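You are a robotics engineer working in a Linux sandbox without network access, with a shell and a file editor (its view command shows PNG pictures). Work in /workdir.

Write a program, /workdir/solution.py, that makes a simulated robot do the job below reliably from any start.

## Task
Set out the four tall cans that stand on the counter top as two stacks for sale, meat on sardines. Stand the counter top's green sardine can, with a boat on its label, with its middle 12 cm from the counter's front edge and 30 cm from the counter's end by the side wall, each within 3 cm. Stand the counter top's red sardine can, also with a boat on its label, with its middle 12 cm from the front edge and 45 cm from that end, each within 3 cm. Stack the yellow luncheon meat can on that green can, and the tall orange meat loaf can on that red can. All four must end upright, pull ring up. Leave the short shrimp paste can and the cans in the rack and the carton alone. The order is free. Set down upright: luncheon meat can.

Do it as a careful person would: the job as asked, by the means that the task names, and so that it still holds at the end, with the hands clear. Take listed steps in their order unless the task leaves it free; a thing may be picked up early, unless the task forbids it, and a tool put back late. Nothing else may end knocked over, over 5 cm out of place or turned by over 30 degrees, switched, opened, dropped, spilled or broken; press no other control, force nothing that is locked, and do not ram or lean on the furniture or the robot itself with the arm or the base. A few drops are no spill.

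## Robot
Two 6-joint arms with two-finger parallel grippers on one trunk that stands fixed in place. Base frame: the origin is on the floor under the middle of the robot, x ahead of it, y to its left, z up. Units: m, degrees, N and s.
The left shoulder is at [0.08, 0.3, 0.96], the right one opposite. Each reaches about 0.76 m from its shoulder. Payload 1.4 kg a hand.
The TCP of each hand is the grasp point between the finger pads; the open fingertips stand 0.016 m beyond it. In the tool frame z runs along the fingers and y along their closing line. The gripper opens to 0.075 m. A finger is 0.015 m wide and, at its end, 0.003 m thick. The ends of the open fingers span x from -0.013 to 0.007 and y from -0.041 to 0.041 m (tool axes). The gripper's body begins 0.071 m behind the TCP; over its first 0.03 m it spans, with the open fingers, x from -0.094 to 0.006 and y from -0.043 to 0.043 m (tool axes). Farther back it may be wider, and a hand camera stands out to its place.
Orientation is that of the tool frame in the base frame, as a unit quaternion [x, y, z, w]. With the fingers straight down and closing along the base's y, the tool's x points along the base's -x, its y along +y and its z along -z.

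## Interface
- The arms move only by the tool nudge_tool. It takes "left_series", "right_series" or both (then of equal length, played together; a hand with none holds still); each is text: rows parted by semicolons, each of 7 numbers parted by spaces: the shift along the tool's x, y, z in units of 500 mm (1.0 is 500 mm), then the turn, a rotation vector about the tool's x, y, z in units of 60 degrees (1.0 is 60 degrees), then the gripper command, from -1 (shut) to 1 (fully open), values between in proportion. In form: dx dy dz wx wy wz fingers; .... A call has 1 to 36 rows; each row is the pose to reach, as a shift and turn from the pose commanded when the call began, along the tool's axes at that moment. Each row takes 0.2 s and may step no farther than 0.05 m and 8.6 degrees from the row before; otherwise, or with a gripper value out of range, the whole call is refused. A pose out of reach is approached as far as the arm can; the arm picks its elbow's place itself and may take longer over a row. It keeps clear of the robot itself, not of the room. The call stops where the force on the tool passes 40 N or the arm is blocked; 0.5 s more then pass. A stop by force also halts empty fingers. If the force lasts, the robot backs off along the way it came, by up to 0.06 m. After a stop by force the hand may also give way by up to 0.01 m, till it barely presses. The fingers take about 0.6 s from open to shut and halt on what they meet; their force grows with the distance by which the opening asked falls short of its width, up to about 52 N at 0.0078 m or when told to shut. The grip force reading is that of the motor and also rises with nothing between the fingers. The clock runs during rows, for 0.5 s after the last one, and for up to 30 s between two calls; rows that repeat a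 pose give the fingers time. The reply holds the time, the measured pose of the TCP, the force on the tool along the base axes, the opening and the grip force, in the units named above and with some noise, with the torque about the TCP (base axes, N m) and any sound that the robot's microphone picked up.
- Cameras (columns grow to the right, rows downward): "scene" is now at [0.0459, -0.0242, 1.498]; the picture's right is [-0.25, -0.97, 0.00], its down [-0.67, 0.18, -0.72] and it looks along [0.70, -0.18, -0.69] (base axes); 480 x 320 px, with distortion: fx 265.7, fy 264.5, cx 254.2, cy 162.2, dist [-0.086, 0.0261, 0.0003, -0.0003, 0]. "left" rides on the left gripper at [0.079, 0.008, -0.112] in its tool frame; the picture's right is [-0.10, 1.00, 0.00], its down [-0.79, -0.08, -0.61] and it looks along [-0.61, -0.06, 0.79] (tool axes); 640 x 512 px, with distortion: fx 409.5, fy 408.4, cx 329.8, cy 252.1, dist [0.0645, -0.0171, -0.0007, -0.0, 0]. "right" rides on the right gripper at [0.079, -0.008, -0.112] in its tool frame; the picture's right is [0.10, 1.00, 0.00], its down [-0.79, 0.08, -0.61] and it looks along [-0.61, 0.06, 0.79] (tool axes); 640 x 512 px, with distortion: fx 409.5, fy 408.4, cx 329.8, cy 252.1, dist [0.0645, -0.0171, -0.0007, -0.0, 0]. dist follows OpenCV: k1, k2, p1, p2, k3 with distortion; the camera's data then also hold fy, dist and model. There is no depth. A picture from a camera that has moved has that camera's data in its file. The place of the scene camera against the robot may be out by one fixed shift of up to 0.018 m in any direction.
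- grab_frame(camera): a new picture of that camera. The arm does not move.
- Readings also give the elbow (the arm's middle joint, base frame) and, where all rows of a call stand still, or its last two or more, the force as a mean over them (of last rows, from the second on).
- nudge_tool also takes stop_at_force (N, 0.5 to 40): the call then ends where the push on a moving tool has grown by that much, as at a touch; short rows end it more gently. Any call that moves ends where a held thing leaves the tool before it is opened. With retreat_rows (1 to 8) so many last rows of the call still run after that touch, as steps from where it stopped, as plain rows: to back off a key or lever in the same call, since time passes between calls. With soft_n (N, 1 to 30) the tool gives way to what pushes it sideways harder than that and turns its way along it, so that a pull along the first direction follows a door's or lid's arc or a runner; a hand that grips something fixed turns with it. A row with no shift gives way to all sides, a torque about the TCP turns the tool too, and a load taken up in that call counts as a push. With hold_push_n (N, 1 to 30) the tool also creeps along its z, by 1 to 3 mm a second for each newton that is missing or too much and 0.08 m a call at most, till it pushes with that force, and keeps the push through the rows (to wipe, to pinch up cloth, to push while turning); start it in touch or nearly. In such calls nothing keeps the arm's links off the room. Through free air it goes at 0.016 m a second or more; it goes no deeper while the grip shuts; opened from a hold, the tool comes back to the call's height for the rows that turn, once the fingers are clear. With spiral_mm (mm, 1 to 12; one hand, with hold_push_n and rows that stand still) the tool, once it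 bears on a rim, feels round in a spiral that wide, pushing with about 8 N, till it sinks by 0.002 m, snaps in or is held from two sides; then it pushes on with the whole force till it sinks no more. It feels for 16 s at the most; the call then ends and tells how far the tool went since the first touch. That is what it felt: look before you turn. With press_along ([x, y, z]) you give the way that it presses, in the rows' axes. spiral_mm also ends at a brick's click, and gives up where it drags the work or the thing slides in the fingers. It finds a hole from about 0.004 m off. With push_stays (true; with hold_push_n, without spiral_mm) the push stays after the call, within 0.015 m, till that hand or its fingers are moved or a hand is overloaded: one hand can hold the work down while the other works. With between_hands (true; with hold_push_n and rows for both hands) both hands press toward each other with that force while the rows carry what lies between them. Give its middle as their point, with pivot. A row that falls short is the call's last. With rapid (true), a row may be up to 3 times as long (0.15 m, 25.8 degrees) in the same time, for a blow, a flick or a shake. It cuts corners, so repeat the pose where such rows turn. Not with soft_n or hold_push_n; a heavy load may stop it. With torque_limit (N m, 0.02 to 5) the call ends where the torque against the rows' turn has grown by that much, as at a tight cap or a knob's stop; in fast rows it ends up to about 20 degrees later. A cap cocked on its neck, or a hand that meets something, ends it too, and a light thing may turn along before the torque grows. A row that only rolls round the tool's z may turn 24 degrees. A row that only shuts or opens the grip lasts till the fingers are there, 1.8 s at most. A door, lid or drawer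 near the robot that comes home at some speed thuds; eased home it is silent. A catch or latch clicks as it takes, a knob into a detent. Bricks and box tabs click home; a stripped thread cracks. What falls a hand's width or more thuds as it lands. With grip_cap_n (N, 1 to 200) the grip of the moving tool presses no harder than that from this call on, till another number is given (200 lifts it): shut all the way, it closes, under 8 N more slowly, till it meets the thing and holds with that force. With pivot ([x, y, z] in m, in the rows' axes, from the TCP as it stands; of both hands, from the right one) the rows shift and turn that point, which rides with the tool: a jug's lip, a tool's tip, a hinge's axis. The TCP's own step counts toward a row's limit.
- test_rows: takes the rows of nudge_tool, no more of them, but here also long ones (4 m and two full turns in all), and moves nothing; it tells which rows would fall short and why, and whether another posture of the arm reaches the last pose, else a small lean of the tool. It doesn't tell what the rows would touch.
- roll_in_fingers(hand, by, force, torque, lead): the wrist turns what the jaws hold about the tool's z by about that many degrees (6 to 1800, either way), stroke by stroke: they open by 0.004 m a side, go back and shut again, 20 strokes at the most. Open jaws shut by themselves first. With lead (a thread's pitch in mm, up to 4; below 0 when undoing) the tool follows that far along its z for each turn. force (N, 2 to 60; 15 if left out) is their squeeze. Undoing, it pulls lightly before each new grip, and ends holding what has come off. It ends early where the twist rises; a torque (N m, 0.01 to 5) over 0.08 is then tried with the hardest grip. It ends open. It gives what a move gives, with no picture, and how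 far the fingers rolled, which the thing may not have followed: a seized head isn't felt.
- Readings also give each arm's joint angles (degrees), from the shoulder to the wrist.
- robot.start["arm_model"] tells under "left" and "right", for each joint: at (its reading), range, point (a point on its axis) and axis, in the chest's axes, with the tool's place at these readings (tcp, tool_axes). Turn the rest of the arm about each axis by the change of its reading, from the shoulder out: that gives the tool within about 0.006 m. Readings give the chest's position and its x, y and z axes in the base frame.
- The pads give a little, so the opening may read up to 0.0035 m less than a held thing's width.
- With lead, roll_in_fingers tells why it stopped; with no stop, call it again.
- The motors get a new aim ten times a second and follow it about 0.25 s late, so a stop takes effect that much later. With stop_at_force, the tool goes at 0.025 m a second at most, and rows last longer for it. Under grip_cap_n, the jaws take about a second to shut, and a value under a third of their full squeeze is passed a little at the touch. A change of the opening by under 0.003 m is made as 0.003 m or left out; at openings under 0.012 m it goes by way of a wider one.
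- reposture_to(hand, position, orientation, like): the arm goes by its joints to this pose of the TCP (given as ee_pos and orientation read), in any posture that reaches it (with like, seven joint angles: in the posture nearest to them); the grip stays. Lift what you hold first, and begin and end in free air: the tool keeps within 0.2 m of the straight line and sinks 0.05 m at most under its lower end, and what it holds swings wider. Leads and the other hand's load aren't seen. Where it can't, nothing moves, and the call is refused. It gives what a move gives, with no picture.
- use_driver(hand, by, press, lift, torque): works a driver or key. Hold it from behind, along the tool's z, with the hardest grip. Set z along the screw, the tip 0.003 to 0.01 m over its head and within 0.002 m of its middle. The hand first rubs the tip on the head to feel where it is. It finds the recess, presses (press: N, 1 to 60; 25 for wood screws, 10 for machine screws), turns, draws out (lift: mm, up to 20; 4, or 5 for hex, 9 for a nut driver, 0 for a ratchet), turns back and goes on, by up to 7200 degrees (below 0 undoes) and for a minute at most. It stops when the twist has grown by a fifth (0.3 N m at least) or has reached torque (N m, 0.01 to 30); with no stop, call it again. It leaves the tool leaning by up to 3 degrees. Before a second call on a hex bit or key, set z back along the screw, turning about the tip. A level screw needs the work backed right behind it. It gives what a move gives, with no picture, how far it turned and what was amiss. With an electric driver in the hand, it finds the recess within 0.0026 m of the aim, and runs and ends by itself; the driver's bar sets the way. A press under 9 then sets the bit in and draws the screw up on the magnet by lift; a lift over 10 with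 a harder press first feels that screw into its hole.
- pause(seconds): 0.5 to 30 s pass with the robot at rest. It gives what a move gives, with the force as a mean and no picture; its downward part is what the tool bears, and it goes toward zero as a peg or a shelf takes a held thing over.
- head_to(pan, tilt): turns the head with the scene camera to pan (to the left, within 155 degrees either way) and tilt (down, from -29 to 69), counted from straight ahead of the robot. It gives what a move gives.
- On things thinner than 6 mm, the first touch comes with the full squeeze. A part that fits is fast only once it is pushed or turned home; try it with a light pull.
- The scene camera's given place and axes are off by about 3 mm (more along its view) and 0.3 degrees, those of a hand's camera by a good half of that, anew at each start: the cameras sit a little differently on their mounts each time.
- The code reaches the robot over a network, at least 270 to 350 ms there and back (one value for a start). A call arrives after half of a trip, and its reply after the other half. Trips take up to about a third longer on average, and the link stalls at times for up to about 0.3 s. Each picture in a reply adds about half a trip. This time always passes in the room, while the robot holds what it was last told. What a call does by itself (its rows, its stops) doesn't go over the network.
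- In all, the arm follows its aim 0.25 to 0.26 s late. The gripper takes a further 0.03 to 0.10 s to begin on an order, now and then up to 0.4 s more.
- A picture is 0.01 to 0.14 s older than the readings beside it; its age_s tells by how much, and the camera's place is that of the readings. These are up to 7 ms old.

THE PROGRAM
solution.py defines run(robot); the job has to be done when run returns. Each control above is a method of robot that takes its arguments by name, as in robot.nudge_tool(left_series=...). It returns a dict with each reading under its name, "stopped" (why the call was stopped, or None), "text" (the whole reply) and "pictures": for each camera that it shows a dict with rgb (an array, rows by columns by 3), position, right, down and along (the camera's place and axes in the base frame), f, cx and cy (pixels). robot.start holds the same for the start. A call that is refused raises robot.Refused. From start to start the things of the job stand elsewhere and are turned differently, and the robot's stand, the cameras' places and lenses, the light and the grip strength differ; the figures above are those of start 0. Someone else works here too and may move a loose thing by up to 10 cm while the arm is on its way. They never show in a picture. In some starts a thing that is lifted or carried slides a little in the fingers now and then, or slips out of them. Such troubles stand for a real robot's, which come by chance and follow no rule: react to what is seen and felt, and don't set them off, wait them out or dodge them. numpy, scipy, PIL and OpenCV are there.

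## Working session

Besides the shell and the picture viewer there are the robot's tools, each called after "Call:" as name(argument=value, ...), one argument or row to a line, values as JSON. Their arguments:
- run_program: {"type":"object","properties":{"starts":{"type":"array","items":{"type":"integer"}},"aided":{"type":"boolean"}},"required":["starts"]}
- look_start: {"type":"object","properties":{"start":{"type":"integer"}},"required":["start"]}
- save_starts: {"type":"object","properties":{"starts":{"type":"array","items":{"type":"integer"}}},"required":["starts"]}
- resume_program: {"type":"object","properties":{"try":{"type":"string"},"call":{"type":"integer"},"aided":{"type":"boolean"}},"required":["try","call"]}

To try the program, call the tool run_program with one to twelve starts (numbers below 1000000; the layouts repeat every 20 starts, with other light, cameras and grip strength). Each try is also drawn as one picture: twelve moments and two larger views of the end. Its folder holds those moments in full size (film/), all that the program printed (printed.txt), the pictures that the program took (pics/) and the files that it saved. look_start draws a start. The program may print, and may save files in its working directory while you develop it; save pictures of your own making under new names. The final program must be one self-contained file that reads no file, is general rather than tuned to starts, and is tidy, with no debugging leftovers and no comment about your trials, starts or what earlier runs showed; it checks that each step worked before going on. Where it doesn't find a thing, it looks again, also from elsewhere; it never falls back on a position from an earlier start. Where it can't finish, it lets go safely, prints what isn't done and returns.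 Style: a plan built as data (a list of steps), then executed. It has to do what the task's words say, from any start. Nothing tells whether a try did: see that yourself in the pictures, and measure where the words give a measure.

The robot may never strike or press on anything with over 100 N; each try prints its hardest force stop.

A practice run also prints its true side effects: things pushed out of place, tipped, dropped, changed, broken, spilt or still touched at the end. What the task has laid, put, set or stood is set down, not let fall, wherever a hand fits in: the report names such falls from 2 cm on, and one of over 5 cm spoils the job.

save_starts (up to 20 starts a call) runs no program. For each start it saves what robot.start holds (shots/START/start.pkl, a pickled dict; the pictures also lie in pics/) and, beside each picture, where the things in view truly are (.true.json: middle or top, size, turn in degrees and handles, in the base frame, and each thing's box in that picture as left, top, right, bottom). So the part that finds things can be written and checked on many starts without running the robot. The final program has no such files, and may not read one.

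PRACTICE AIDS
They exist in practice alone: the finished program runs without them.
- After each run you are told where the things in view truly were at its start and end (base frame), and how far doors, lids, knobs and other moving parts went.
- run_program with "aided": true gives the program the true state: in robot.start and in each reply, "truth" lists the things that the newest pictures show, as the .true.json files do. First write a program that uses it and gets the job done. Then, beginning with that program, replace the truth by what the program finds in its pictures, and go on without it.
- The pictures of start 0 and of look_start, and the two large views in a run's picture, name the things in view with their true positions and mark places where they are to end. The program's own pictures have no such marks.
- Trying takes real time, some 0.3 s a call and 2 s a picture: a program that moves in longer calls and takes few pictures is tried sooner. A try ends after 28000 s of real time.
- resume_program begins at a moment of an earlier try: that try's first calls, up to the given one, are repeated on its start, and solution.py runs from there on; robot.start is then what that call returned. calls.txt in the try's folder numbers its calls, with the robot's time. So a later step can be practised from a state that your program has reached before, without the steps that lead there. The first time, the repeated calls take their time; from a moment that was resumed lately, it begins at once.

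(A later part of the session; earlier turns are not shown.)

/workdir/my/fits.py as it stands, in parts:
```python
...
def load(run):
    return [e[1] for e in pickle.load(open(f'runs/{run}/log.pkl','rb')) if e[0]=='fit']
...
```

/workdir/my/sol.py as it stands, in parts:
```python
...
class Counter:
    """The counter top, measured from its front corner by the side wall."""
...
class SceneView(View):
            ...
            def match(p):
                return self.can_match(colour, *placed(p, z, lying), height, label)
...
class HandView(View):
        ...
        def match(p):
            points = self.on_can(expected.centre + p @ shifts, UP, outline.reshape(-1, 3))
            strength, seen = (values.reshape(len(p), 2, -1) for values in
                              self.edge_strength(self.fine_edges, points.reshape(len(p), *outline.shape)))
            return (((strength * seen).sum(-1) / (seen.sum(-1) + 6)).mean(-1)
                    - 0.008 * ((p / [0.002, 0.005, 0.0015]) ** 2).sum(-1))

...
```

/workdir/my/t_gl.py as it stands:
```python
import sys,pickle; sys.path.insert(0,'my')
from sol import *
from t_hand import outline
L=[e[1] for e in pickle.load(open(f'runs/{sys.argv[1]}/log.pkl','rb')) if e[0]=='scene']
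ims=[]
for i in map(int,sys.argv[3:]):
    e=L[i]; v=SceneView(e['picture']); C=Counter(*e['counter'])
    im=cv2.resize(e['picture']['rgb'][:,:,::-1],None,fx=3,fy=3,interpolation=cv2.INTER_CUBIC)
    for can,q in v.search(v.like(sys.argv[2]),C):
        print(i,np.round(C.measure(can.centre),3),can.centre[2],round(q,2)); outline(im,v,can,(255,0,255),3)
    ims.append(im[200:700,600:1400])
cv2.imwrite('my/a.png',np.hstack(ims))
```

View /workdir/my/a.png

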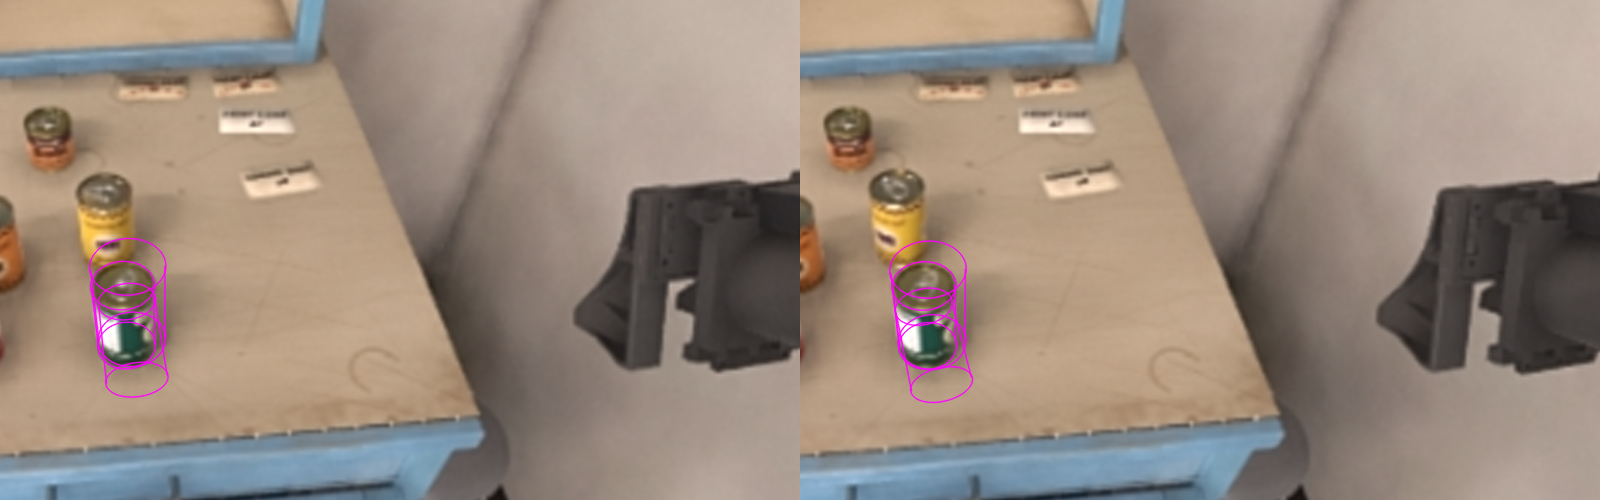

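```bash
cd /workdir && python - <<'E'
import pickle
L=[e[1] for e in pickle.load(open('runs/009_start1/log.pkl','rb')) if e[0]=='scene']
print([(i,e['least'],int(e['t'])) for i,e in enumerate(L)])
E
sed -i 's/np.round(C.measure(can.centre),3)/np.round(np.array(C.measure(can.centre))*1000)/' my/t_gl.py; python my/t_gl.py 009_start1 green 6 8
```

```text
[(0, 0.0, 12), (1, 0.015, 33), (2, 0.0, 63), (3, 0.008, 67), (4, 0.015, 84), (5, 0.0, 112), (6, 0.015, 134), (7, 0.0, 171), (8, 0.015, 191), (9, 0.0, 227), (10, 0.015, 247), (11, 0.0, 301), (12, 0.015, 323), (13, 0.0, 356), (14, 0.015, 375), (15, 0.0, 426), (16, 0.015, 447), (17, 0.0, 477)]
6 [261.  53.] 0.96375 0.96
6 [177.  89.] 1.05125 0.81
6 [227.  45.] 0.9470000000000001 1.07
8 [264.  66.] 0.96375 0.89
8 [183. 101.] 1.05125 0.75
8 [236.  61.] 0.9470000000000001 1.01
```

View /workdir/my/a.png

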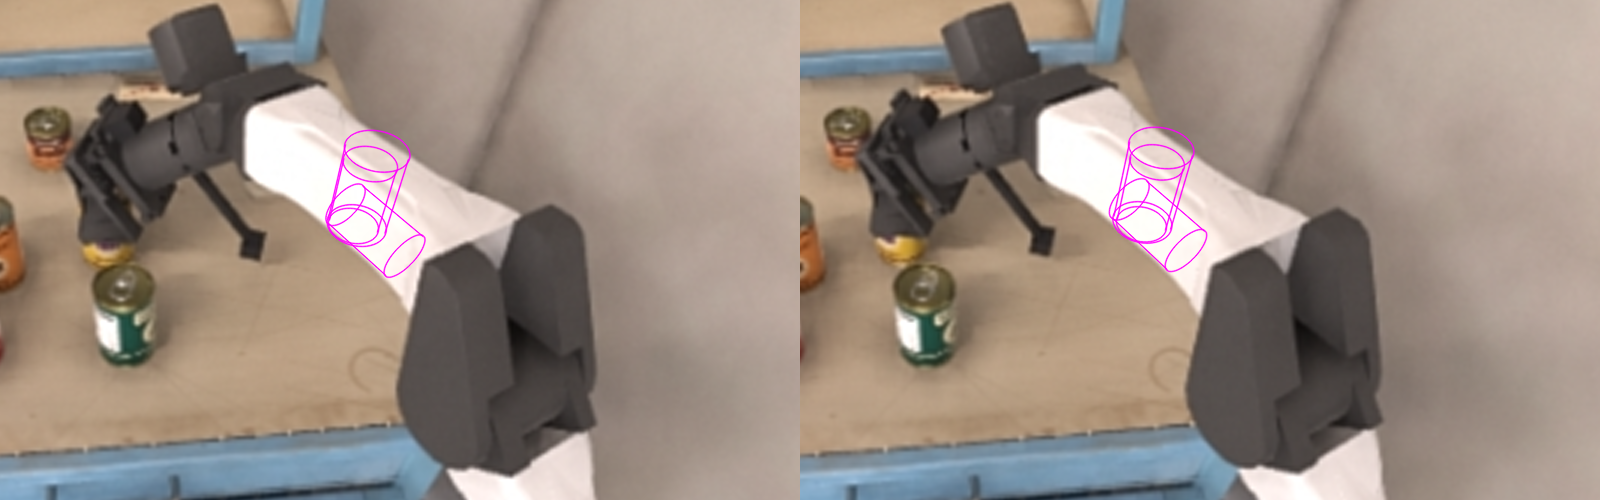

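```bash
cd /workdir && cat > my/t_err.py <<'E'
import sys,pickle,re,glob; sys.path.insert(0,'my')
import numpy as np
rows=[]
for run in sys.argv[1:]:
    L=[e[2] for e in pickle.load(open(f'{run}/log.pkl','rb')) if e[0]=='nudge_tool']
    T=np.array([r['time_s'] for r in L])
    for l in open(f'{run}/trace.txt'):
        m=re.match(r'(\d+)s (\w+) move (\[.*?\]) err (\[.*?\]) (\[.*?\]).*op ([\d.]+)',l)
        if not m or 'NF' in l: continue
        r=L[np.argmin(abs(T-float(m[1])))]
        rows.append([*r[m[2]+'_joint angles'],np.linalg.norm(eval(m[4])),np.linalg.norm(eval(m[3])),float(m[6])])
R=np.array(rows)
for lo,hi in ((0,20),(20,30),(30,40),(40,50),(50,60),(60,80),(80,100),(100,180)):
    k=(R[:,3]>=lo)&(R[:,3]<hi)
    if k.any(): print(lo,hi,k.sum(),np.round(np.percentile(R[k,7],[50,90,100]),1))
np.set_printoptions(suppress=True,precision=1,linewidth=150)
print(R[np.argsort(-R[:,7])[:14]])
st=pickle.load(open('shots/0/start.pkl','rb')); m=st['arm_model']['left']
for k in ('at','range','point','axis'): print(k,m[k])
E
python my/t_err.py runs/009_*
```

```text
0 20 2 [27.2 32.5 33.8]
20 30 2 [2.1 2.8 3. ]
30 40 4 [1.8 3.  3.3]
40 50 15 [2.5 4.5 7.8]
50 60 29 [2.1 4.5 6. ]
60 80 55 [  2.1   6.1 106.9]
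80 100 137 [ 2.3  4.8 12.9]
100 180 175 [ 2.2  5.2 23.8]
[[ 10.   25.6   0.   64.9  41.7  70.8 -16.1 106.9 149.6   0. ]
 [ 17.2  65.7   0.   16.   44.2  44.3 -26.9  33.8  20.7   0.1]
 [-13.8 -29.2   0.  101.3  57.6  78.1 -15.3  23.8 256.3   0.1]
 [-21.  -34.4   0.  102.4  63.4  71.2 -18.7  22.9 346.4   0.1]
 [-20.1 -35.7   0.  103.6  63.1  72.8 -17.8  20.9 440.3   0.1]
 [ 17.1  69.9   0.   16.1  47.9  44.2 -27.1  20.7  41.4   0.1]
 [-19.7 -36.3   0.  104.8  61.8  72.8 -17.5  19.1 435.4   0.1]
 [-16.7 -32.    0.  104.4  57.1  74.5 -15.1  15.8 245.9   0.1]
 [-16.8 -31.4   0.  106.5  52.8  74.  -15.5  15.4 184.    0.1]
 [ 30.8   0.1   0.   82.   53.7  90.2   0.1  12.9 111.1   0.1]
 [ 54.1  16.1   0.   81.2  35.8 100.3  10.4  11.9 454.4   0.1]
 [-16.8 -32.3   0.  107.3  52.9  74.4 -15.1  11.4 259.9   0.1]
 [ 28.7   4.5   0.  110.    8.6  89.3  -1.   11.1 122.6   0.1]
 [ 30.9  11.9   0.   83.3  31.6  90.3   1.2  10.4 162.7   0.1]]
at [0.27, 7.86, 0.0, 118.26, 53.63, 89.63, -0.28]
range [[-148.0, 173.0], [-88.0, 118.0], [0.0, 0.0], [2.0, 175.0], [-88.0, 88.0], [2.0, 178.0], [-118.0, 118.0]]
point [[0.06, 0.3, -0.0409], [0.08, 0.2999, 0.0], [0.08, 0.2999, 0.0], [0.1161, 0.2997, 0.2615], [0.3494, 0.2986, 0.1656], [0.3892, 0.2985, 0.0917], [0.3499, 0.2984, 0.0563]]
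axis [[0.0, 0.0, -1.0], [0.0047, 1.0, 0.0], [0.0, 0.0, 0.0], [0.0047, 1.0, 0.0], [0.0047, 1.0, 0.0], [1.0, -0.0047, 0.0043], [-0.0043, 0.0065, 1.0]]
```

```bash
cd /workdir && python - <<'E'
import re,glob,numpy as np
for f in sorted(glob.glob('runs/009*/trace.txt')):
    for l in open(f):
        m=re.match(r'(\d+)s (\w+) move (\[.*?\]) err (\[.*?\])',l)
        if m and 'NF' not in l and np.linalg.norm(eval(m[4]))>10: print(f[9:-10],l.strip()[:190])
E
awk '/TAKE orange/{f=1} f{print}' runs/009_start12/trace.txt | cut -c1-180 | head -50
```

```text
start11 93s left move [-68.6, -101.6, 1.2] err [4.9, -1.2, 9.9] [-0.7, -1.6, 0.1] shift [9.2, 8.3, -2.9] op 0.053 bias [0.1, 0.1, 0.2, 0.6, -0.3, 0.1]
start12 192s right move [-106.4, -329.6, 4.5] err [-0.8, -0.0, 22.9] [-2.2, 2.3, 0.2] shift [14.8, 3.1, 5.5] op 0.0749 bias [-0.4, -0.9, 1.2, -0.9, -0.4, 0.1]
start12 231s left move [-120.7, 8.0, 88.1] err [105.3, -4.6, -17.8] [-0.6, -2.9, -5.0] shift [26.7, 2.5, -2.5] op 0.0 bias [0.0, 0.0, 0.0, 0.0, 0.0, 0.0]
start12 235s right move [-85.7, -426.6, 67.0] err [1.1, -5.3, 20.2] [-2.8, 2.2, -0.8] shift [20.6, -3.2, 4.9] op 0.0749 bias [-0.5, -1.6, 2.8, -2.4, -0.7, 0.1]
start12 281s right move [86.0, 436.4, -92.7] err [-1.7, -11.3, 3.4] [-1.1, 2.7, -0.4] shift [20.6, -3.2, 4.9] op 0.0749 bias [-0.3, -1.6, 3.2, -3.3, -0.4, -0.1]
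start12 320s right move [-85.4, -421.7, 66.4] err [2.7, -4.0, 18.5] [-2.7, 1.5, -0.6] shift [20.6, -3.2, 4.9] op 0.0749 bias [-0.6, -2.1, 4.1, -3.8, -1.0, -0.0]
start14 202s right move [-78.9, -232.9, 4.5] err [0.3, 1.9, 15.7] [-1.9, 1.9, -0.3] shift [-10.4, 2.3, 4.5] op 0.0749 bias [-0.5, -1.2, 2.0, -1.6, -0.8, -0.1]
start14 257s right move [-115.8, -104.9, 97.2] err [11.4, 0.1, 10.4] [-2.0, -0.6, 0.2] shift [-11.9, 3.7, 3.5] op 0.0745 bias [-1.1, -2.1, 5.5, -6.3, -2.1, 0.5]
start14 392s right move [-206.7, -154.5, 30.6] err [7.3, 0.2, 8.8] [-2.0, -0.4, -0.3] shift [-12.7, 3.5, 3.5] op 0.0749 bias [-0.8, -2.5, 5.5, -5.8, -1.6, 0.3]
start14 435s right move [-44.3, 130.0, 87.2] err [7.0, 7.5, -1.8] [1.1, 0.5, -0.2] shift [-10.8, -1.7, 4.9] op 0.0524 bias [-0.1, -1.5, 4.2, -6.2, -0.8, 0.6]
start14 460s right move [-85.6, -50.1, 50.0] err [7.8, 6.6, 7.8] [-1.2, 2.5, 0.1] shift [-12.2, 2.6, 4.5] op 0.0749 bias [0.1, -2.9, 5.7, -6.7, -0.4, 0.0]
start14 467s right move [-83.8, -242.2, 1.4] err [8.4, 2.6, 22.1] [-4.1, 1.7, 0.1] shift [-12.2, 2.6, 4.5] op 0.0749 bias [-0.5, -3.3, 6.6, -7.2, -1.1, 0.0]
start16 282s left move [18.6, -36.0, -8.7] err [-3.1, 1.4, -20.4] [0.9, 2.7, 0.0] shift [3.9, 0.1, 10.8] op 0.075 bias [-0.0, -0.8, 0.6, -1.2, -0.2, 0.0]
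start16 283s left move [3.1, -1.4, 20.4] err [4.8, -1.8, 33.4] [-1.5, -4.8, 0.2] shift [3.9, 0.1, 10.8] op 0.075 bias [-0.0, 0.1, -0.0, -0.3, -0.2, -0.0]
TAKE orange left az -37.5 pitch 47
197s left move [206.7, -91.7, -60.6] err [-0.9, 2.6, -2.8] [0.0, 0.2, 0.1] shift [25.2, 3.5, -2.7] op 0.0749 bias [-0.1, 0.5, -0.7, 0.3, -0.3, -0.1] 
  fit orange OK d [0.5, 4.5, -2.3] tilt [0.3, -0.8] q 0.75 0.36 vs true [26.9, 3.7, -2.6] 0
200s left move [33.9, -23.4, -28.5] err [0.3, 1.0, -1.4] [-0.0, 0.0, -0.2] shift [25.0, -0.8, -0.4] op 0.0749 bias [-0.0, 0.5, -0.8, 0.4, -0.2, 0.1] 
  fit orange OK d [0.8, -2.2, 0.4] tilt [-0.2, -0.6] q 0.89 0.35 vs true [27.2, -3.0, 0.1] 0
204s left move [26.6, -23.6, -21.4] err [-0.1, -0.7, -2.0] [-0.1, 0.6, -0.3] shift [24.3, 1.6, -0.8] op 0.0749 bias [-0.0, 0.1, -0.5, 0.0, 0.0, 0.2] 
  fit orange OK d [-0.4, -0.8, 0.7] tilt [0.3, -0.5] q 0.87 0.37 vs true [26.0, -1.6, 0.4] 0
207s left move [19.4, -15.3, -14.7] err [1.1, -0.2, 1.8] [0.1, -0.2, -0.0] shift [24.7, 2.5, -1.5] op 0.0749 bias [-0.0, 0.1, -0.2, -0.1, -0.1, 0.2] 
  fit orange OK d [-0.8, -0.2, 1.3] tilt [1.1, -0.6] q 0.87 0.37 vs true [25.6, -1.0, 1.1] 0
210s left move [24.4, -20.1, -23.7] err [0.2, -0.3, 2.8] [-0.1, -0.3, 0.2] shift [25.5, 2.7, -2.8] op 0.0749 bias [-0.1, 0.2, -0.2, -0.0, -0.2, 0.1] 
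FINGERS -1 orange [580.0, 170.0, 964.0] 0 -> [580.0, 170.0, 964.0] 0 op 0.0525 twist [-0.9, 1.0, 1.1]
  fit orange OK d [-1.6, 0.0, -0.1] tilt [2.1, -1.1] q 0.85 0.36 vs true [25.0, -0.6, -0.4] 0
GLANCE 0.015 unseen set() {}
219s left move [0.0, 0.0, 24.0] err [0.0, -1.1, -1.1] [-0.1, 0.0, 0.1] shift [26.7, 2.5, -2.5] op 0.0525 bias [-0.1, 0.2, -0.3, 0.2, -0.2, -0.1] 
  fit orange OK d [0.0, -0.9, 0.2] tilt [0.0, 0.7] q 0.82 0.40 vs true [27.0, -1.1, 0.8] 0
226s right move [81.8, 437.1, -93.1] err [-1.3, -4.2, 3.8] [-1.3, 2.8, 0.1] shift [20.6, -3.2, 4.9] op 0.0749 bias [-0.2, -1.1, 1.9, -1.8, -0.2, -0.0] 
  fit orange OK d [-0.6, -0.4, 0.2] tilt [-0.5, 1.3] q 0.82 0.41 vs true [26.1, -1.0, 1.5] 0
231s left move [-120.7, 8.0, 88.1] err [105.3, -4.6, -17.8] [-0.6, -2.9, -5.0] shift [26.7, 2.5, -2.5] op 0.0 bias [0.0, 0.0, 0.0, 0.0, 0.0, 0.0] 
TROUBLE stack the meat loaf can on the red sardine can the left hand stopped: stopped in row 5 (left hand): the held thing left the tool; the commanded pose is now the measured one
235s right move [-85.7, -426.6, 67.0] err [1.1, -5.3, 20.2] [-2.8, 2.2, -0.8] shift [20.6, -3.2, 4.9] op 0.0749 bias [-0.5, -1.6, 2.8, -2.4, -0.7, 0.1] 
FINGERS 1 orange [570.0, 167.0, 964.0] 0 -> [570.0, 167.0, 964.0] 0 op 0.0749 twist [-0.9, -0.7, 1.1]
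240s left move [-78.9, 53.9, 56.6] err [-0.3, -0.8, -0.6] [0.2, 0.3, -0.1] shift [26.7, 2.5, -2.5] op 0.0749 bias [-0.1, -0.2, 0.2, -0.3, -0.1, 0.0] 
243s left move [-217.1, 118.1, -0.5] err [-0.9, 0.5, -1.9] [-0.1, -0.4, 0.3] shift [26.7, 2.5, -2.5] op 0.0749 bias [0.1, 0.3, -0.3, 0.1, 0.0, -0.0] 
GLANCE 0.0 unseen set() {'green': ([126.1, 309.0], 963), 'red': ([125.0, 446.5], 963), 'yellow': ([126.9, 309.0], 1051), 'orange': ([233.9, 438.5], 963)}
TAKE orange left az -30.0 pitch 47
248s left move [185.2, -110.5, -56.6] err [0.6, -1.0, -2.5] [-0.1, 0.3, -0.1] shift [26.7, 2.5, -2.5] op 0.0749 bias [0.1, 0.1, -0.4, 0.2, 0.1, -0.1] 
  fit orange OK d [6.4, 1.7, 1.0] tilt [-0.5, 0.5] q 0.82 0.36 vs true [31.8, 0.6, 0.8] 0
251s left move [41.6, -17.9, -25.5] err [-0.3, -1.8, -0.8] [0.1, 0.4, -0.3] shift [20.2, 0.7, -3.5] op 0.0749 bias [-0.0, -0.1, -0.1, -0.1, 0.1, -0.0] 
  fit orange OK d [0.7, -3.0, -1.1] tilt [-0.6, 0.9] q 0.85 0.35 vs true [26.1, -4.1, -1.3] 0
254s left move [29.8, -17.4, -23.5] err [-0.2, 0.0, -1.6] [0.2, 0.2, 0.1] shift [19.4, 3.4, -2.4] op 0.0749 bias [-0.1, -0.2, -0.2, -0.1, -0.0, -0.1] 
  fit orange OK d [-3.4, 2.0, 1.1] tilt [-1.0, 0.2] q 0.91 0.38 vs true [22.0, 0.9, 0.8] 0
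257s left move [18.3, -10.5, -14.7] err [0.2, -0.3, 4.2] [0.0, -0.5, 0.2] shift [22.8, 1.5, -3.5] op 0.0749 bias [-0.2, 0.1, -0.2, -0.0, -0.2, -0.2] 
  fit orange OK d [-0.6, -0.8, -0.2] tilt [-0.4, 0.4] q 0.92 0.36 vs true [24.8, -1.9, -0.5] 0
260s left move [-0.8, -0.5, -4.4] err [-0.3, -0.4, 0.5] [-0.3, -0.1, -0.1] shift [23.4, 2.3, -3.2] op 0.0749 bias [-0.1, 0.1, -0.3, 0.0, -0.0, -0.2] 
262s left move [28.9, -16.1, -23.7] err [3.4, 0.6, 2.5] [0.2, -0.8, 0.1] shift [23.4, 2.3, -3.2] op 0.0749 bias [-0.1, 0.1, -0.0, 0.3, -0.2, -0.0] 
263s left move [-3.4, -0.6, -2.5] err [-3.5, 0.0, -6.8] [0.1, 1.0, 0.0] shift [23.4, 2.3, -3.2] op 0.0749 bias [-0.1, 0.0, -0.6, 0.3, -0.2, -0.1] 
265s left move [3.5, -0.0, 6.8] err [-1.3, 1.3, -1.1] [0.1, 0.5, -0.0] shift [23.4, 2.3, -3.2] op 0.0749 bias [-0.1, 0.0, -0.5, 0.0, -0.1, -0.0] 
FINGERS -1 orange [570.0, 167.0, 964.0] 0 -> [570.0, 167.0, 964.0] 0 op 0.0525 twist [-1.1, -0.7, 1.4]
  fit orange OK d [-1.5, 0.3, 0.5] tilt [-0.3, 0.7] q 0.92 0.36 vs true [24.0, -0.8, 0.3] 0
GLANCE 0.015 unseen set() {}
274s left move [0.0, 0.0, 24.0] err [1.6, -0.8, 2.2] [-0.2, -0.4, -0.2] shift [24.9, 1.9, -3.8] op 0.0525 bias [-0.1, -0.1, -0.3, 0.0, 0.0, -0.0] 
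  fit orange OK d [0.1, -0.5, 0.2] tilt [0.1, 0.3] q 0.89 0.40 vs true [25.3, -1.0, 0.2] 0
281s right move [86.0, 436.4, -92.7] err [-1.7, -11.3, 3.4] [-1.1, 2.7, -0.4] shift [20.6, -3.2, 4.9] op 0.0749 bias [-0.3, -1.6, 3.2, -3.3, -0.4, -0.1] 
  fit orange OK d [-0.4, -0.2, -0.5] tilt [-0.2, 0.5] q 0.88 0.40 vs true [25.4, -1.1, 0.7] 0
287s left move [-110.8, 10.2, 84.8] err [1.8, -0.5, 2.4] [-0.0, -0.3, -0.1] shift [24.9, 1.9, -3.8] op 0.0525 bias [-0.1, -0.2, 0.2, -0.0, 0.0, 0.0] 
  fit orange OK d [-0.4, -0.5, -0.3] tilt [-0.2, 0.5] q 0.77 0.43 vs true [25.2, -0.7, -0.4] 1
  fit orange OK d [-0.4, -0.6, -0.1] tilt [-0.1, 0.4] q 0.77 0.43 vs true [26.1, -0.8, -0.5] 1
  fit red OK d [3.4, -7.5, 0.7] tilt [-0.0, 0.4] q 0.89 0.35 vs true [27.0, -7.8, 0.4] 0
  fit orange OK d [-2.8, 1.7, 0.5] tilt [-1.4, 1.6] q 0.44 0.43 vs true [26.7, -5.8, 0.7] 1
  rim [1.3, -0.4, -1.2]
```

```bash
cd /workdir && python - <<'E'
import pickle,glob,re,collections
C=collections.Counter()
for f in sorted(glob.glob('runs/009*/log.pkl')):
    for n,kw,r in pickle.load(open(f,'rb')):
        if n=='nudge_tool':
            t=r['text'].split('time_s')[0]
            k=re.sub(r'[-\d.]+','#',t)[:200]
            C[k]+=1
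            if C[k]<3: print(f[5:-8],r['time_s'],list(kw),t[:400])
print(C)
E
grep -n "right move" runs/009_start14/trace.txt | sed -n 14,42p | cut -c1-190
```

```text
009_start1 3.7 ['left_series'] 
009_start1 5.7 ['right_series'] 
Counter({'': 628})
32:62s right move [-0.7, 0.6, -3.1] err [0.6, 0.5, 0.9] [0.1, -0.1, -0.1] shift [-9.2, -0.2, 4.3] op 0.0524 bias [-0.1, 0.1, -0.1, -0.0, -0.2, -0.1] NF
33:63s right move [-0.6, -0.5, -4.9] err [1.7, 0.7, 4.2] [0.4, -0.6, -0.1] shift [-9.2, -0.2, 4.3] op 0.0524 bias [-0.1, 0.1, -0.1, -0.0, -0.2, -0.1] NF
34:64s right move [-1.7, -0.7, -8.2] err [3.6, 2.1, 8.8] [0.7, -1.6, 0.2] shift [-9.2, -0.2, 4.3] op 0.0524 bias [-0.1, 0.1, -0.1, -0.0, -0.2, -0.1] NF
35:66s right move [0.0, 0.0, -2.0] err [0.9, 0.9, 2.2] [0.2, -0.1, 0.1] shift [-9.2, -0.2, 4.3] op 0.0524 bias [-0.1, 0.1, -0.1, -0.0, -0.2, -0.1] NF
37:70s right move [0.0, 0.0, 110.0] err [0.5, 0.4, -1.3] [0.1, 0.0, 0.2] shift [-9.2, -0.2, 4.3] op 0.0749 bias [-0.0, -0.0, -0.2, 0.2, -0.0, -0.0] 
38:74s right move [-166.4, -283.4, 32.5] err [-0.9, 0.3, 3.3] [-0.1, -0.5, -0.1] shift [-9.2, -0.2, 4.3] op 0.0749 bias [-0.0, 0.2, -0.1, 0.1, -0.1, -0.1] 
69:133s right move [221.9, 149.5, -80.9] err [-0.6, -0.8, -1.5] [-0.2, 0.2, -0.3] shift [-9.2, -0.2, 4.3] op 0.0749 bias [-0.0, 0.4, -0.5, 0.3, -0.2, -0.2] 
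71:137s right move [13.3, 46.4, -19.9] err [1.0, -0.4, -1.9] [-0.0, 0.3, 0.2] shift [-4.8, -4.2, 2.8] op 0.0749 bias [0.0, -0.0, 0.0, -0.0, -0.1, -0.0] 
73:140s right move [13.7, 32.5, -16.4] err [0.1, 0.2, -1.8] [0.1, 0.0, 0.0] shift [-5.6, -3.1, 2.6] op 0.0749 bias [0.0, -0.0, -0.3, 0.2, -0.1, -0.1] 
75:143s right move [11.3, 24.4, -11.6] err [0.2, 0.3, 3.5] [0.0, -0.4, 0.4] shift [-6.8, -2.8, 2.3] op 0.0749 bias [0.0, -0.0, 0.2, -0.1, 0.0, 0.2] 
77:146s right move [-0.5, -0.1, -4.9] err [0.2, -0.6, -3.7] [-0.3, 0.4, -0.3] shift [-6.5, -3.0, 3.7] op 0.0749 bias [0.0, -0.2, 0.0, -0.0, -0.2, 0.0] 
78:148s right move [13.6, 33.9, -14.6] err [0.3, 0.2, 5.5] [0.2, -0.8, -0.1] shift [-6.5, -3.0, 3.7] op 0.0749 bias [-0.0, 0.3, -0.2, 0.3, -0.2, -0.1] 
79:149s right move [-0.3, -0.2, -5.5] err [-1.3, -1.0, -0.5] [-0.2, 0.3, -0.0] shift [-6.5, -3.0, 3.7] op 0.0749 bias [0.0, 0.3, -0.3, 0.0, -0.3, 0.0] 
83:158s right move [0.0, 0.0, 24.0] err [0.9, 0.3, -3.4] [-0.0, -0.1, 0.1] shift [-5.3, -2.0, 3.1] op 0.0521 bias [0.0, 0.2, -0.5, 0.4, -0.2, 0.1] 
87:170s right move [-113.6, -1.7, 91.0] err [1.5, 1.3, 0.6] [0.1, 0.2, 0.1] shift [-5.3, -2.0, 3.1] op 0.0521 bias [0.0, -0.2, 0.1, 0.1, -0.1, 0.1] 
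94:179s right move [2.7, -6.0, -18.5] err [-0.2, 1.3, -1.5] [-0.1, 0.4, -0.1] shift [-8.6, 2.3, 2.9] op 0.0521 bias [-0.1, -0.4, 0.2, -0.1, -0.2, -0.1] 
100:186s right move [1.2, -1.6, -6.2] err [0.7, 0.3, 1.6] [0.1, -0.4, 0.1] shift [-10.0, 2.7, 3.1] op 0.0521 bias [-0.1, -0.4, 0.2, -0.1, -0.2, -0.1] NF
107:196s right move [-85.6, -49.5, 50.6] err [0.7, 0.7, 6.0] [-1.7, 2.7, 0.0] shift [-10.4, 2.3, 4.5] op 0.0749 bias [-0.1, -0.8, 1.1, -0.9, -0.2, -0.1] 
109:202s right move [-78.9, -232.9, 4.5] err [0.3, 1.9, 15.7] [-1.9, 1.9, -0.3] shift [-10.4, 2.3, 4.5] op 0.0749 bias [-0.5, -1.2, 2.0, -1.6, -0.8, -0.1] 
112:208s right move [33.1, 212.3, -2.6] err [1.3, 0.2, 3.6] [-1.4, 2.7, -0.2] shift [-5.3, -2.0, 3.1] op 0.0749 bias [-0.5, -1.8, 2.9, -2.4, -0.8, -0.2] 
114:211s right move [43.3, 19.7, -29.2] err [-0.2, -1.0, 1.6] [-0.8, 2.2, 0.2] shift [-10.9, 0.6, 5.7] op 0.0749 bias [-0.4, -2.3, 3.8, -3.3, -0.6, -0.1] 
116:214s right move [31.6, 17.6, -19.1] err [-2.1, -0.3, -1.4] [-0.8, 1.6, -0.0] shift [-11.2, 2.0, 4.9] op 0.0749 bias [-0.4, -2.6, 4.4, -4.2, -0.6, -0.2] 
118:218s right move [25.6, 13.9, -11.9] err [-2.3, -3.4, 1.2] [-0.3, 0.8, -0.1] shift [-11.3, 1.9, 4.4] op 0.0749 bias [-0.2, -2.6, 4.8, -5.1, -0.5, -0.2] 
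120:221s right move [33.0, 20.8, -19.4] err [-3.9, -1.6, -1.2] [-0.4, 0.4, 0.1] shift [-10.9, 2.4, 4.2] op 0.0749 bias [-0.3, -2.2, 4.4, -5.4, -0.5, -0.1] 
121:222s right move [3.9, 1.6, 1.2] err [-0.6, -1.8, 1.1] [0.3, 0.1, -0.1] shift [-10.9, 2.4, 4.2] op 0.0749 bias [-0.1, -2.0, 4.3, -5.4, -0.3, -0.2] 
125:231s right move [0.0, 0.0, 24.0] err [2.5, 1.1, 2.0] [0.2, -0.1, -0.1] shift [-11.9, 3.7, 3.5] op 0.0524 bias [-0.1, -2.4, 4.9, -5.6, -0.2, -0.2] 
127:238s right move [41.8, -126.8, -89.4] err [-8.2, -3.7, 0.3] [-1.3, 0.0, 0.2] shift [-11.9, 3.7, 3.5] op 0.0524 bias [-0.1, -1.5, 4.1, -6.0, -0.6, 0.4] 
129:242s right move [8.6, 3.9, -16.2] err [-5.2, -2.3, 3.2] [-0.7, -0.6, 0.0] shift [-11.9, 3.7, 3.5] op 0.0524 bias [-0.1, -1.5, 4.1, -6.0, -0.6, 0.4] NF
130:244s right move [5.2, 2.3, -7.2] err [-2.8, -1.3, 5.6] [-0.4, -0.7, -0.1] shift [-11.9, 3.7, 3.5] op 0.0524 bias [-0.1, -1.5, 4.1, -6.0, -0.6, 0.4] NF
```

```bash
cd /workdir && python - <<'E'
import pickle,glob,re,collections
for n,kw,r in pickle.load(open('runs/009_start14/log.pkl','rb')):
    if n=='nudge_tool' and 190<r['time_s']<203:
        print(kw); print([l for l in r['text'].split('\n') if not l.startswith(('left','chest'))]); print()
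C=collections.Counter()
for f in sorted(glob.glob('runs/00[89]*/log.pkl')):
    for n,kw,r in pickle.load(open(f,'rb')):
        if n=='nudge_tool':
            for l in r['text'].split('\n'):
                k=re.sub(r'[-\d.]+','#',l)[:260]
                C[k]+=1
for k,v in C.items(): print(v,k)
E
```

```text
{'right_series': '0.00000 0.00000 0.00000 0.00000 0.00000 0.00000 1.00000;0.00000 0.00000 0.00000 0.00000 0.00000 0.00000 1.00000;0.00000 0.00000 0.00000 0.00000 0.00000 0.00000 1.00000;0.00000 0.00000 0.00000 0.00000 0.00000 0.00000 1.00000;0.00000 0.00000 0.00000 0.00000 0.00000 0.00000 1.00000'}
['time_s: 192.8', 'right_ee_pos: [0.4742, -0.0607, 1.0541]', 'right_orientation: [-0.234, 0.859, 0.114, 0.441]', 'right_contact_force: [-1.4, 0.0, -0.8]', 'right_mean force: [-1.68, -0.81, -1.98]', 'right_ft_torque: [0.03, -0.02, 0.02]', 'right_opening: 0.0749', 'right_grip_force: 0.1', 'right_joint angles: [30.2, 8.1, 0.0, 93.7, 24.0, 90.3, -0.5]', 'right_elbow: [0.109, -0.271, 1.2211]', "right hand out of reach, approached as far as the arm can: row 1 (row 1: the arm can't take that pose from this posture; short by 0.0 m and 3.0 degrees)", "right joints allow a turn about the tool's z of: [120.0, -120.0]", 'head pan, tilt: [-4.9, 50.1]']

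{'right_series': '0.02006 0.00063 -0.01219 -0.00053 0.03831 -0.00214 1.00000;0.04012 0.00126 -0.02437 -0.00105 0.07662 -0.00427 1.00000;0.04288 0.00161 -0.05197 -0.00100 0.09038 -0.00408 1.00000;0.04563 0.00195 -0.07956 -0.00094 0.10413 -0.00390 1.00000;0.04215 0.00224 -0.10858 -0.00081 0.11082 -0.00371 1.00000;0.03812 0.00252 -0.13792 -0.00068 0.11664 -0.00352 1.00000;0.04108 0.00287 -0.16561 -0.00063 0.13039 -0.00333 1.00000;0.04403 0.00321 -0.19329 -0.00059 0.14414 -0.00313 1.00000;0.04700 0.00356 -0.22097 -0.00054 0.15789 -0.00293 1.00000;0.04700 0.00356 -0.22097 -0.00054 0.15789 -0.00293 1.00000'}
['time_s: 195.7', 'right_ee_pos: [0.3893, -0.1095, 1.1107]', 'right_orientation: [-0.244, 0.893, 0.093, 0.366]', 'right_contact_force: [-1.6, -2.0, -4.7]', 'right_ft_torque: [0.05, -0.09, 0.02]', 'right_opening: 0.0749', 'right_grip_force: 0.1', 'right_joint angles: [30.3, -2.6, 0.0, 85.6, 52.6, 90.5, -0.5]', 'right_elbow: [0.0671, -0.296, 1.2239]', "right joints allow a turn about the tool's z of: [120.0, -120.0]", 'head pan, tilt: [-4.9, 50.1]']

{'left_series': '0.01436 0.01331 -0.02593 -0.03149 0.00699 -0.02365 1.00000;0.02872 0.02662 -0.05187 -0.06298 0.01398 -0.04731 1.00000;0.04684 0.04867 -0.09684 -0.11525 0.01215 -0.08195 1.00000;0.06493 0.07070 -0.14180 -0.16747 0.01031 -0.11666 1.00000;0.08298 0.09270 -0.18675 -0.21964 0.00847 -0.15144 1.00000;0.10099 0.11466 -0.23167 -0.27175 0.00661 -0.18632 1.00000;0.11895 0.13658 -0.27658 -0.32378 0.00472 -0.22133 1.00000;0.13592 0.15612 -0.32038 -0.36582 0.00235 -0.24803 1.00000;0.14232 0.17965 -0.37101 -0.42124 -0.01383 -0.27892 1.00000;0.16030 0.20149 -0.41588 -0.47359 -0.01572 -0.31347 1.00000;0.17814 0.22331 -0.46066 -0.52596 -0.01766 -0.34799 1.00000;0.19585 0.24516 -0.50532 -0.57838 -0.01965 -0.38248 1.00000;0.21341 0.26710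 -0.54988 -0.63083 -0.02167 -0.41694 1.00000;0.21341 0.26710 -0.54988 -0.63083 -0.02167 -0.41694 1.00000'}
['time_s: 199.5', 'right_ee_pos: [0.3893, -0.1094, 1.111]', 'right_orientation: [-0.244, 0.893, 0.093, 0.367]', 'right_contact_force: [0.4, -0.3, -1.7]', 'right_ft_torque: [0.07, -0.03, 0.01]', 'right_opening: 0.0749', 'right_grip_force: 0.1', 'right_joint angles: [30.3, -2.7, 0.0, 85.6, 52.6, 90.5, -0.5]', 'right_elbow: [0.0671, -0.296, 1.2239]', 'head pan, tilt: [-4.9, 50.1]']

{'right_series': '0.02136 -0.03988 -0.02984 0.04596 0.02569 0.02653 1.00000;0.04883 -0.07180 -0.06034 0.07258 0.00787 0.05590 1.00000;0.07631 -0.10719 -0.09099 0.10930 -0.00970 0.08497 1.00000;0.10366 -0.14262 -0.12166 0.14617 -0.02728 0.11384 1.00000;0.13571 -0.17674 -0.15288 0.18164 -0.03524 0.14408 1.00000;0.16600 -0.21071 -0.18369 0.21691 -0.04641 0.17464 1.00000;0.19278 -0.24562 -0.21412 0.25332 -0.06431 0.20403 1.00000;0.21938 -0.28056 -0.24457 0.28979 -0.08225 0.23337 1.00000;0.24583 -0.31556 -0.27508 0.32632 -0.10021 0.26267 1.00000;0.24583 -0.31556 -0.27508 0.32632 -0.10021 0.26267 1.00000'}
['time_s: 202.4', 'right_ee_pos: [0.3107, -0.3404, 1.1312]', 'right_orientation: [-0.045, 0.897, 0.002, 0.44]', 'right_contact_force: [2.4, 0.3, 2.4]', 'right_ft_torque: [-0.03, -0.05, -0.07]', 'right_opening: 0.0749', 'right_grip_force: 0.0', 'right_joint angles: [-16.7, -32.0, 0.0, 104.4, 57.1, 74.5, -15.1]', 'right_elbow: [-0.055, -0.2661, 1.1842]', "right joints allow a turn about the tool's z of: [140.0, -110.0]", 'head pan, tilt: [-4.9, 50.1]']

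1060 time_s: #
1060 left_ee_pos: [#, #, #]
1060 left_orientation: [#, #, #, #]
1060 left_contact_force: [#, #, #]
1060 left_ft_torque: [#, #, #]
1060 left_opening: #
1060 left_grip_force: #
1060 left_joint angles: [#, #, #, #, #, #, #]
1060 left_elbow: [#, #, #]
1060 right_ee_pos: [#, #, #]
1060 right_orientation: [#, #, #, #]
1060 right_contact_force: [#, #, #]
1060 right_ft_torque: [#, #, #]
1060 right_opening: #
1060 right_grip_force: #
1060 right_joint angles: [#, #, #, #, #, #, #]
1060 right_elbow: [#, #, #]
474 left joints allow a turn about the tool's z of: [#, #]
1060 chest position: [#, #, #]
1060 chest axes: [[#, #, #], [#, #, #], [#, #, #]]
1060 head pan, tilt: [#, #]
586 right joints allow a turn about the tool's z of: [#, #]
114 left_mean force: [#, #, #]
114 right_mean force: [#, #, #]
1 left hand out of reach, approached as far as the arm can: row # (row #: the arm can't take that pose from this posture; short by # m and # degrees)
2 stopped in row # (left hand): the held thing left the tool; the commanded pose is now the measured one
3 right hand out of reach, approached as far as the arm can: row # (row #: the arm can't take that pose from this posture; short by # m and # degrees)
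```

```bash
cd /workdir && python - <<'E'
import pickle,glob,re,collections
for f in sorted(glob.glob('runs/00*/log.pkl')):
    try: L=pickle.load(open(f,'rb'))
    except Exception as e: continue
    prev=None
    for n,kw,r in L:
        if n=='nudge_tool':
            if 'out of reach' in r['text'] and prev:
                side=list(kw)[0].split('_')[0]; rows=kw[side+'_series'].split(';')
                print(f[5:-8],r['time_s'],side,len(rows),rows[-1],'\n    before',prev[side+'_joint angles'],prev[side+'_ee_pos'],'after',r[side+'_joint angles'],r[side+'_ee_pos'],'\n    ',[l[50:] for l in r['text'].split('\n') if 'out of reach' in l])
            prev=r
E
```

```text
Traceback (most recent call last):
  File "<stdin>", line 6, in <module>
ValueError: not enough values to unpack (expected 3, got 2)
```

```bash
cd /workdir && python - <<'E'
import pickle,glob,re,collections
for f in sorted(glob.glob('runs/00[5-9]*/log.pkl')):
    try: L=pickle.load(open(f,'rb'))
    except Exception as e: continue
    prev=None
    for e in L:
        if len(e)==3 and e[0]=='nudge_tool':
            n,kw,r=e
            if 'out of reach' in r['text'] and prev:
                side=list(kw)[0].split('_')[0]; rows=kw[side+'_series'].split(';')
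                print(f[5:-8],r['time_s'],side,len(rows),rows[-1],'\n    before',prev[side+'_joint angles'],prev[side+'_ee_pos'],'after',r[side+'_joint angles'],r[side+'_ee_pos'],'\n    ',[l[50:300] for l in r['text'].split('\n') if 'out of reach' in l])
            prev=r
E
```

```text
008_start1 253.4 left 5 0.00000 0.00000 0.00000 0.00000 0.00000 0.00000 1.00000 
    before [19.0, 30.4, 0.0, 68.5, 36.7, 72.6, -20.5] [0.5601, 0.0903, 1.0106] after [18.9, 30.2, 0.0, 68.4, 36.8, 72.4, -20.5] [0.5605, 0.0911, 1.0127] 
     ["rm can: row 1 (row 1: the arm can't take that pose from this posture; short by 0.0 m and 5.0 degrees)"]
009_start12 181.5 right 5 0.00000 0.00000 0.00000 0.00000 0.00000 0.00000 1.00000 
    before [41.3, 21.4, 0.0, 76.7, 27.4, 99.1, 6.5] [0.4776, 0.0379, 1.0562] after [41.3, 21.5, 0.0, 76.7, 27.6, 99.1, 6.4] [0.4767, 0.0376, 1.0547] 
     ["arm can: row 1 (row 1: the arm can't take that pose from this posture; short by 0.0 m and 3.0 degrees)"]
009_start14 192.8 right 5 0.00000 0.00000 0.00000 0.00000 0.00000 0.00000 1.00000 
    before [30.1, 8.0, 0.0, 93.7, 23.9, 90.3, -0.5] [0.4747, -0.0608, 1.0545] after [30.2, 8.1, 0.0, 93.7, 24.0, 90.3, -0.5] [0.4742, -0.0607, 1.0541] 
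     ["arm can: row 1 (row 1: the arm can't take that pose from this posture; short by 0.0 m and 3.0 degrees)"]
009_start14 457.2 right 5 0.00000 0.00000 0.00000 0.00000 0.00000 0.00000 1.00000 
    before [30.5, 8.9, 0.0, 91.7, 25.8, 90.3, -0.1] [0.4741, -0.0572, 1.0565] after [30.6, 8.9, 0.0, 91.7, 25.9, 90.4, -0.1] [0.4738, -0.057, 1.056] 
     ["arm can: row 1 (row 1: the arm can't take that pose from this posture; short by 0.0 m and 3.0 degrees)"]
```

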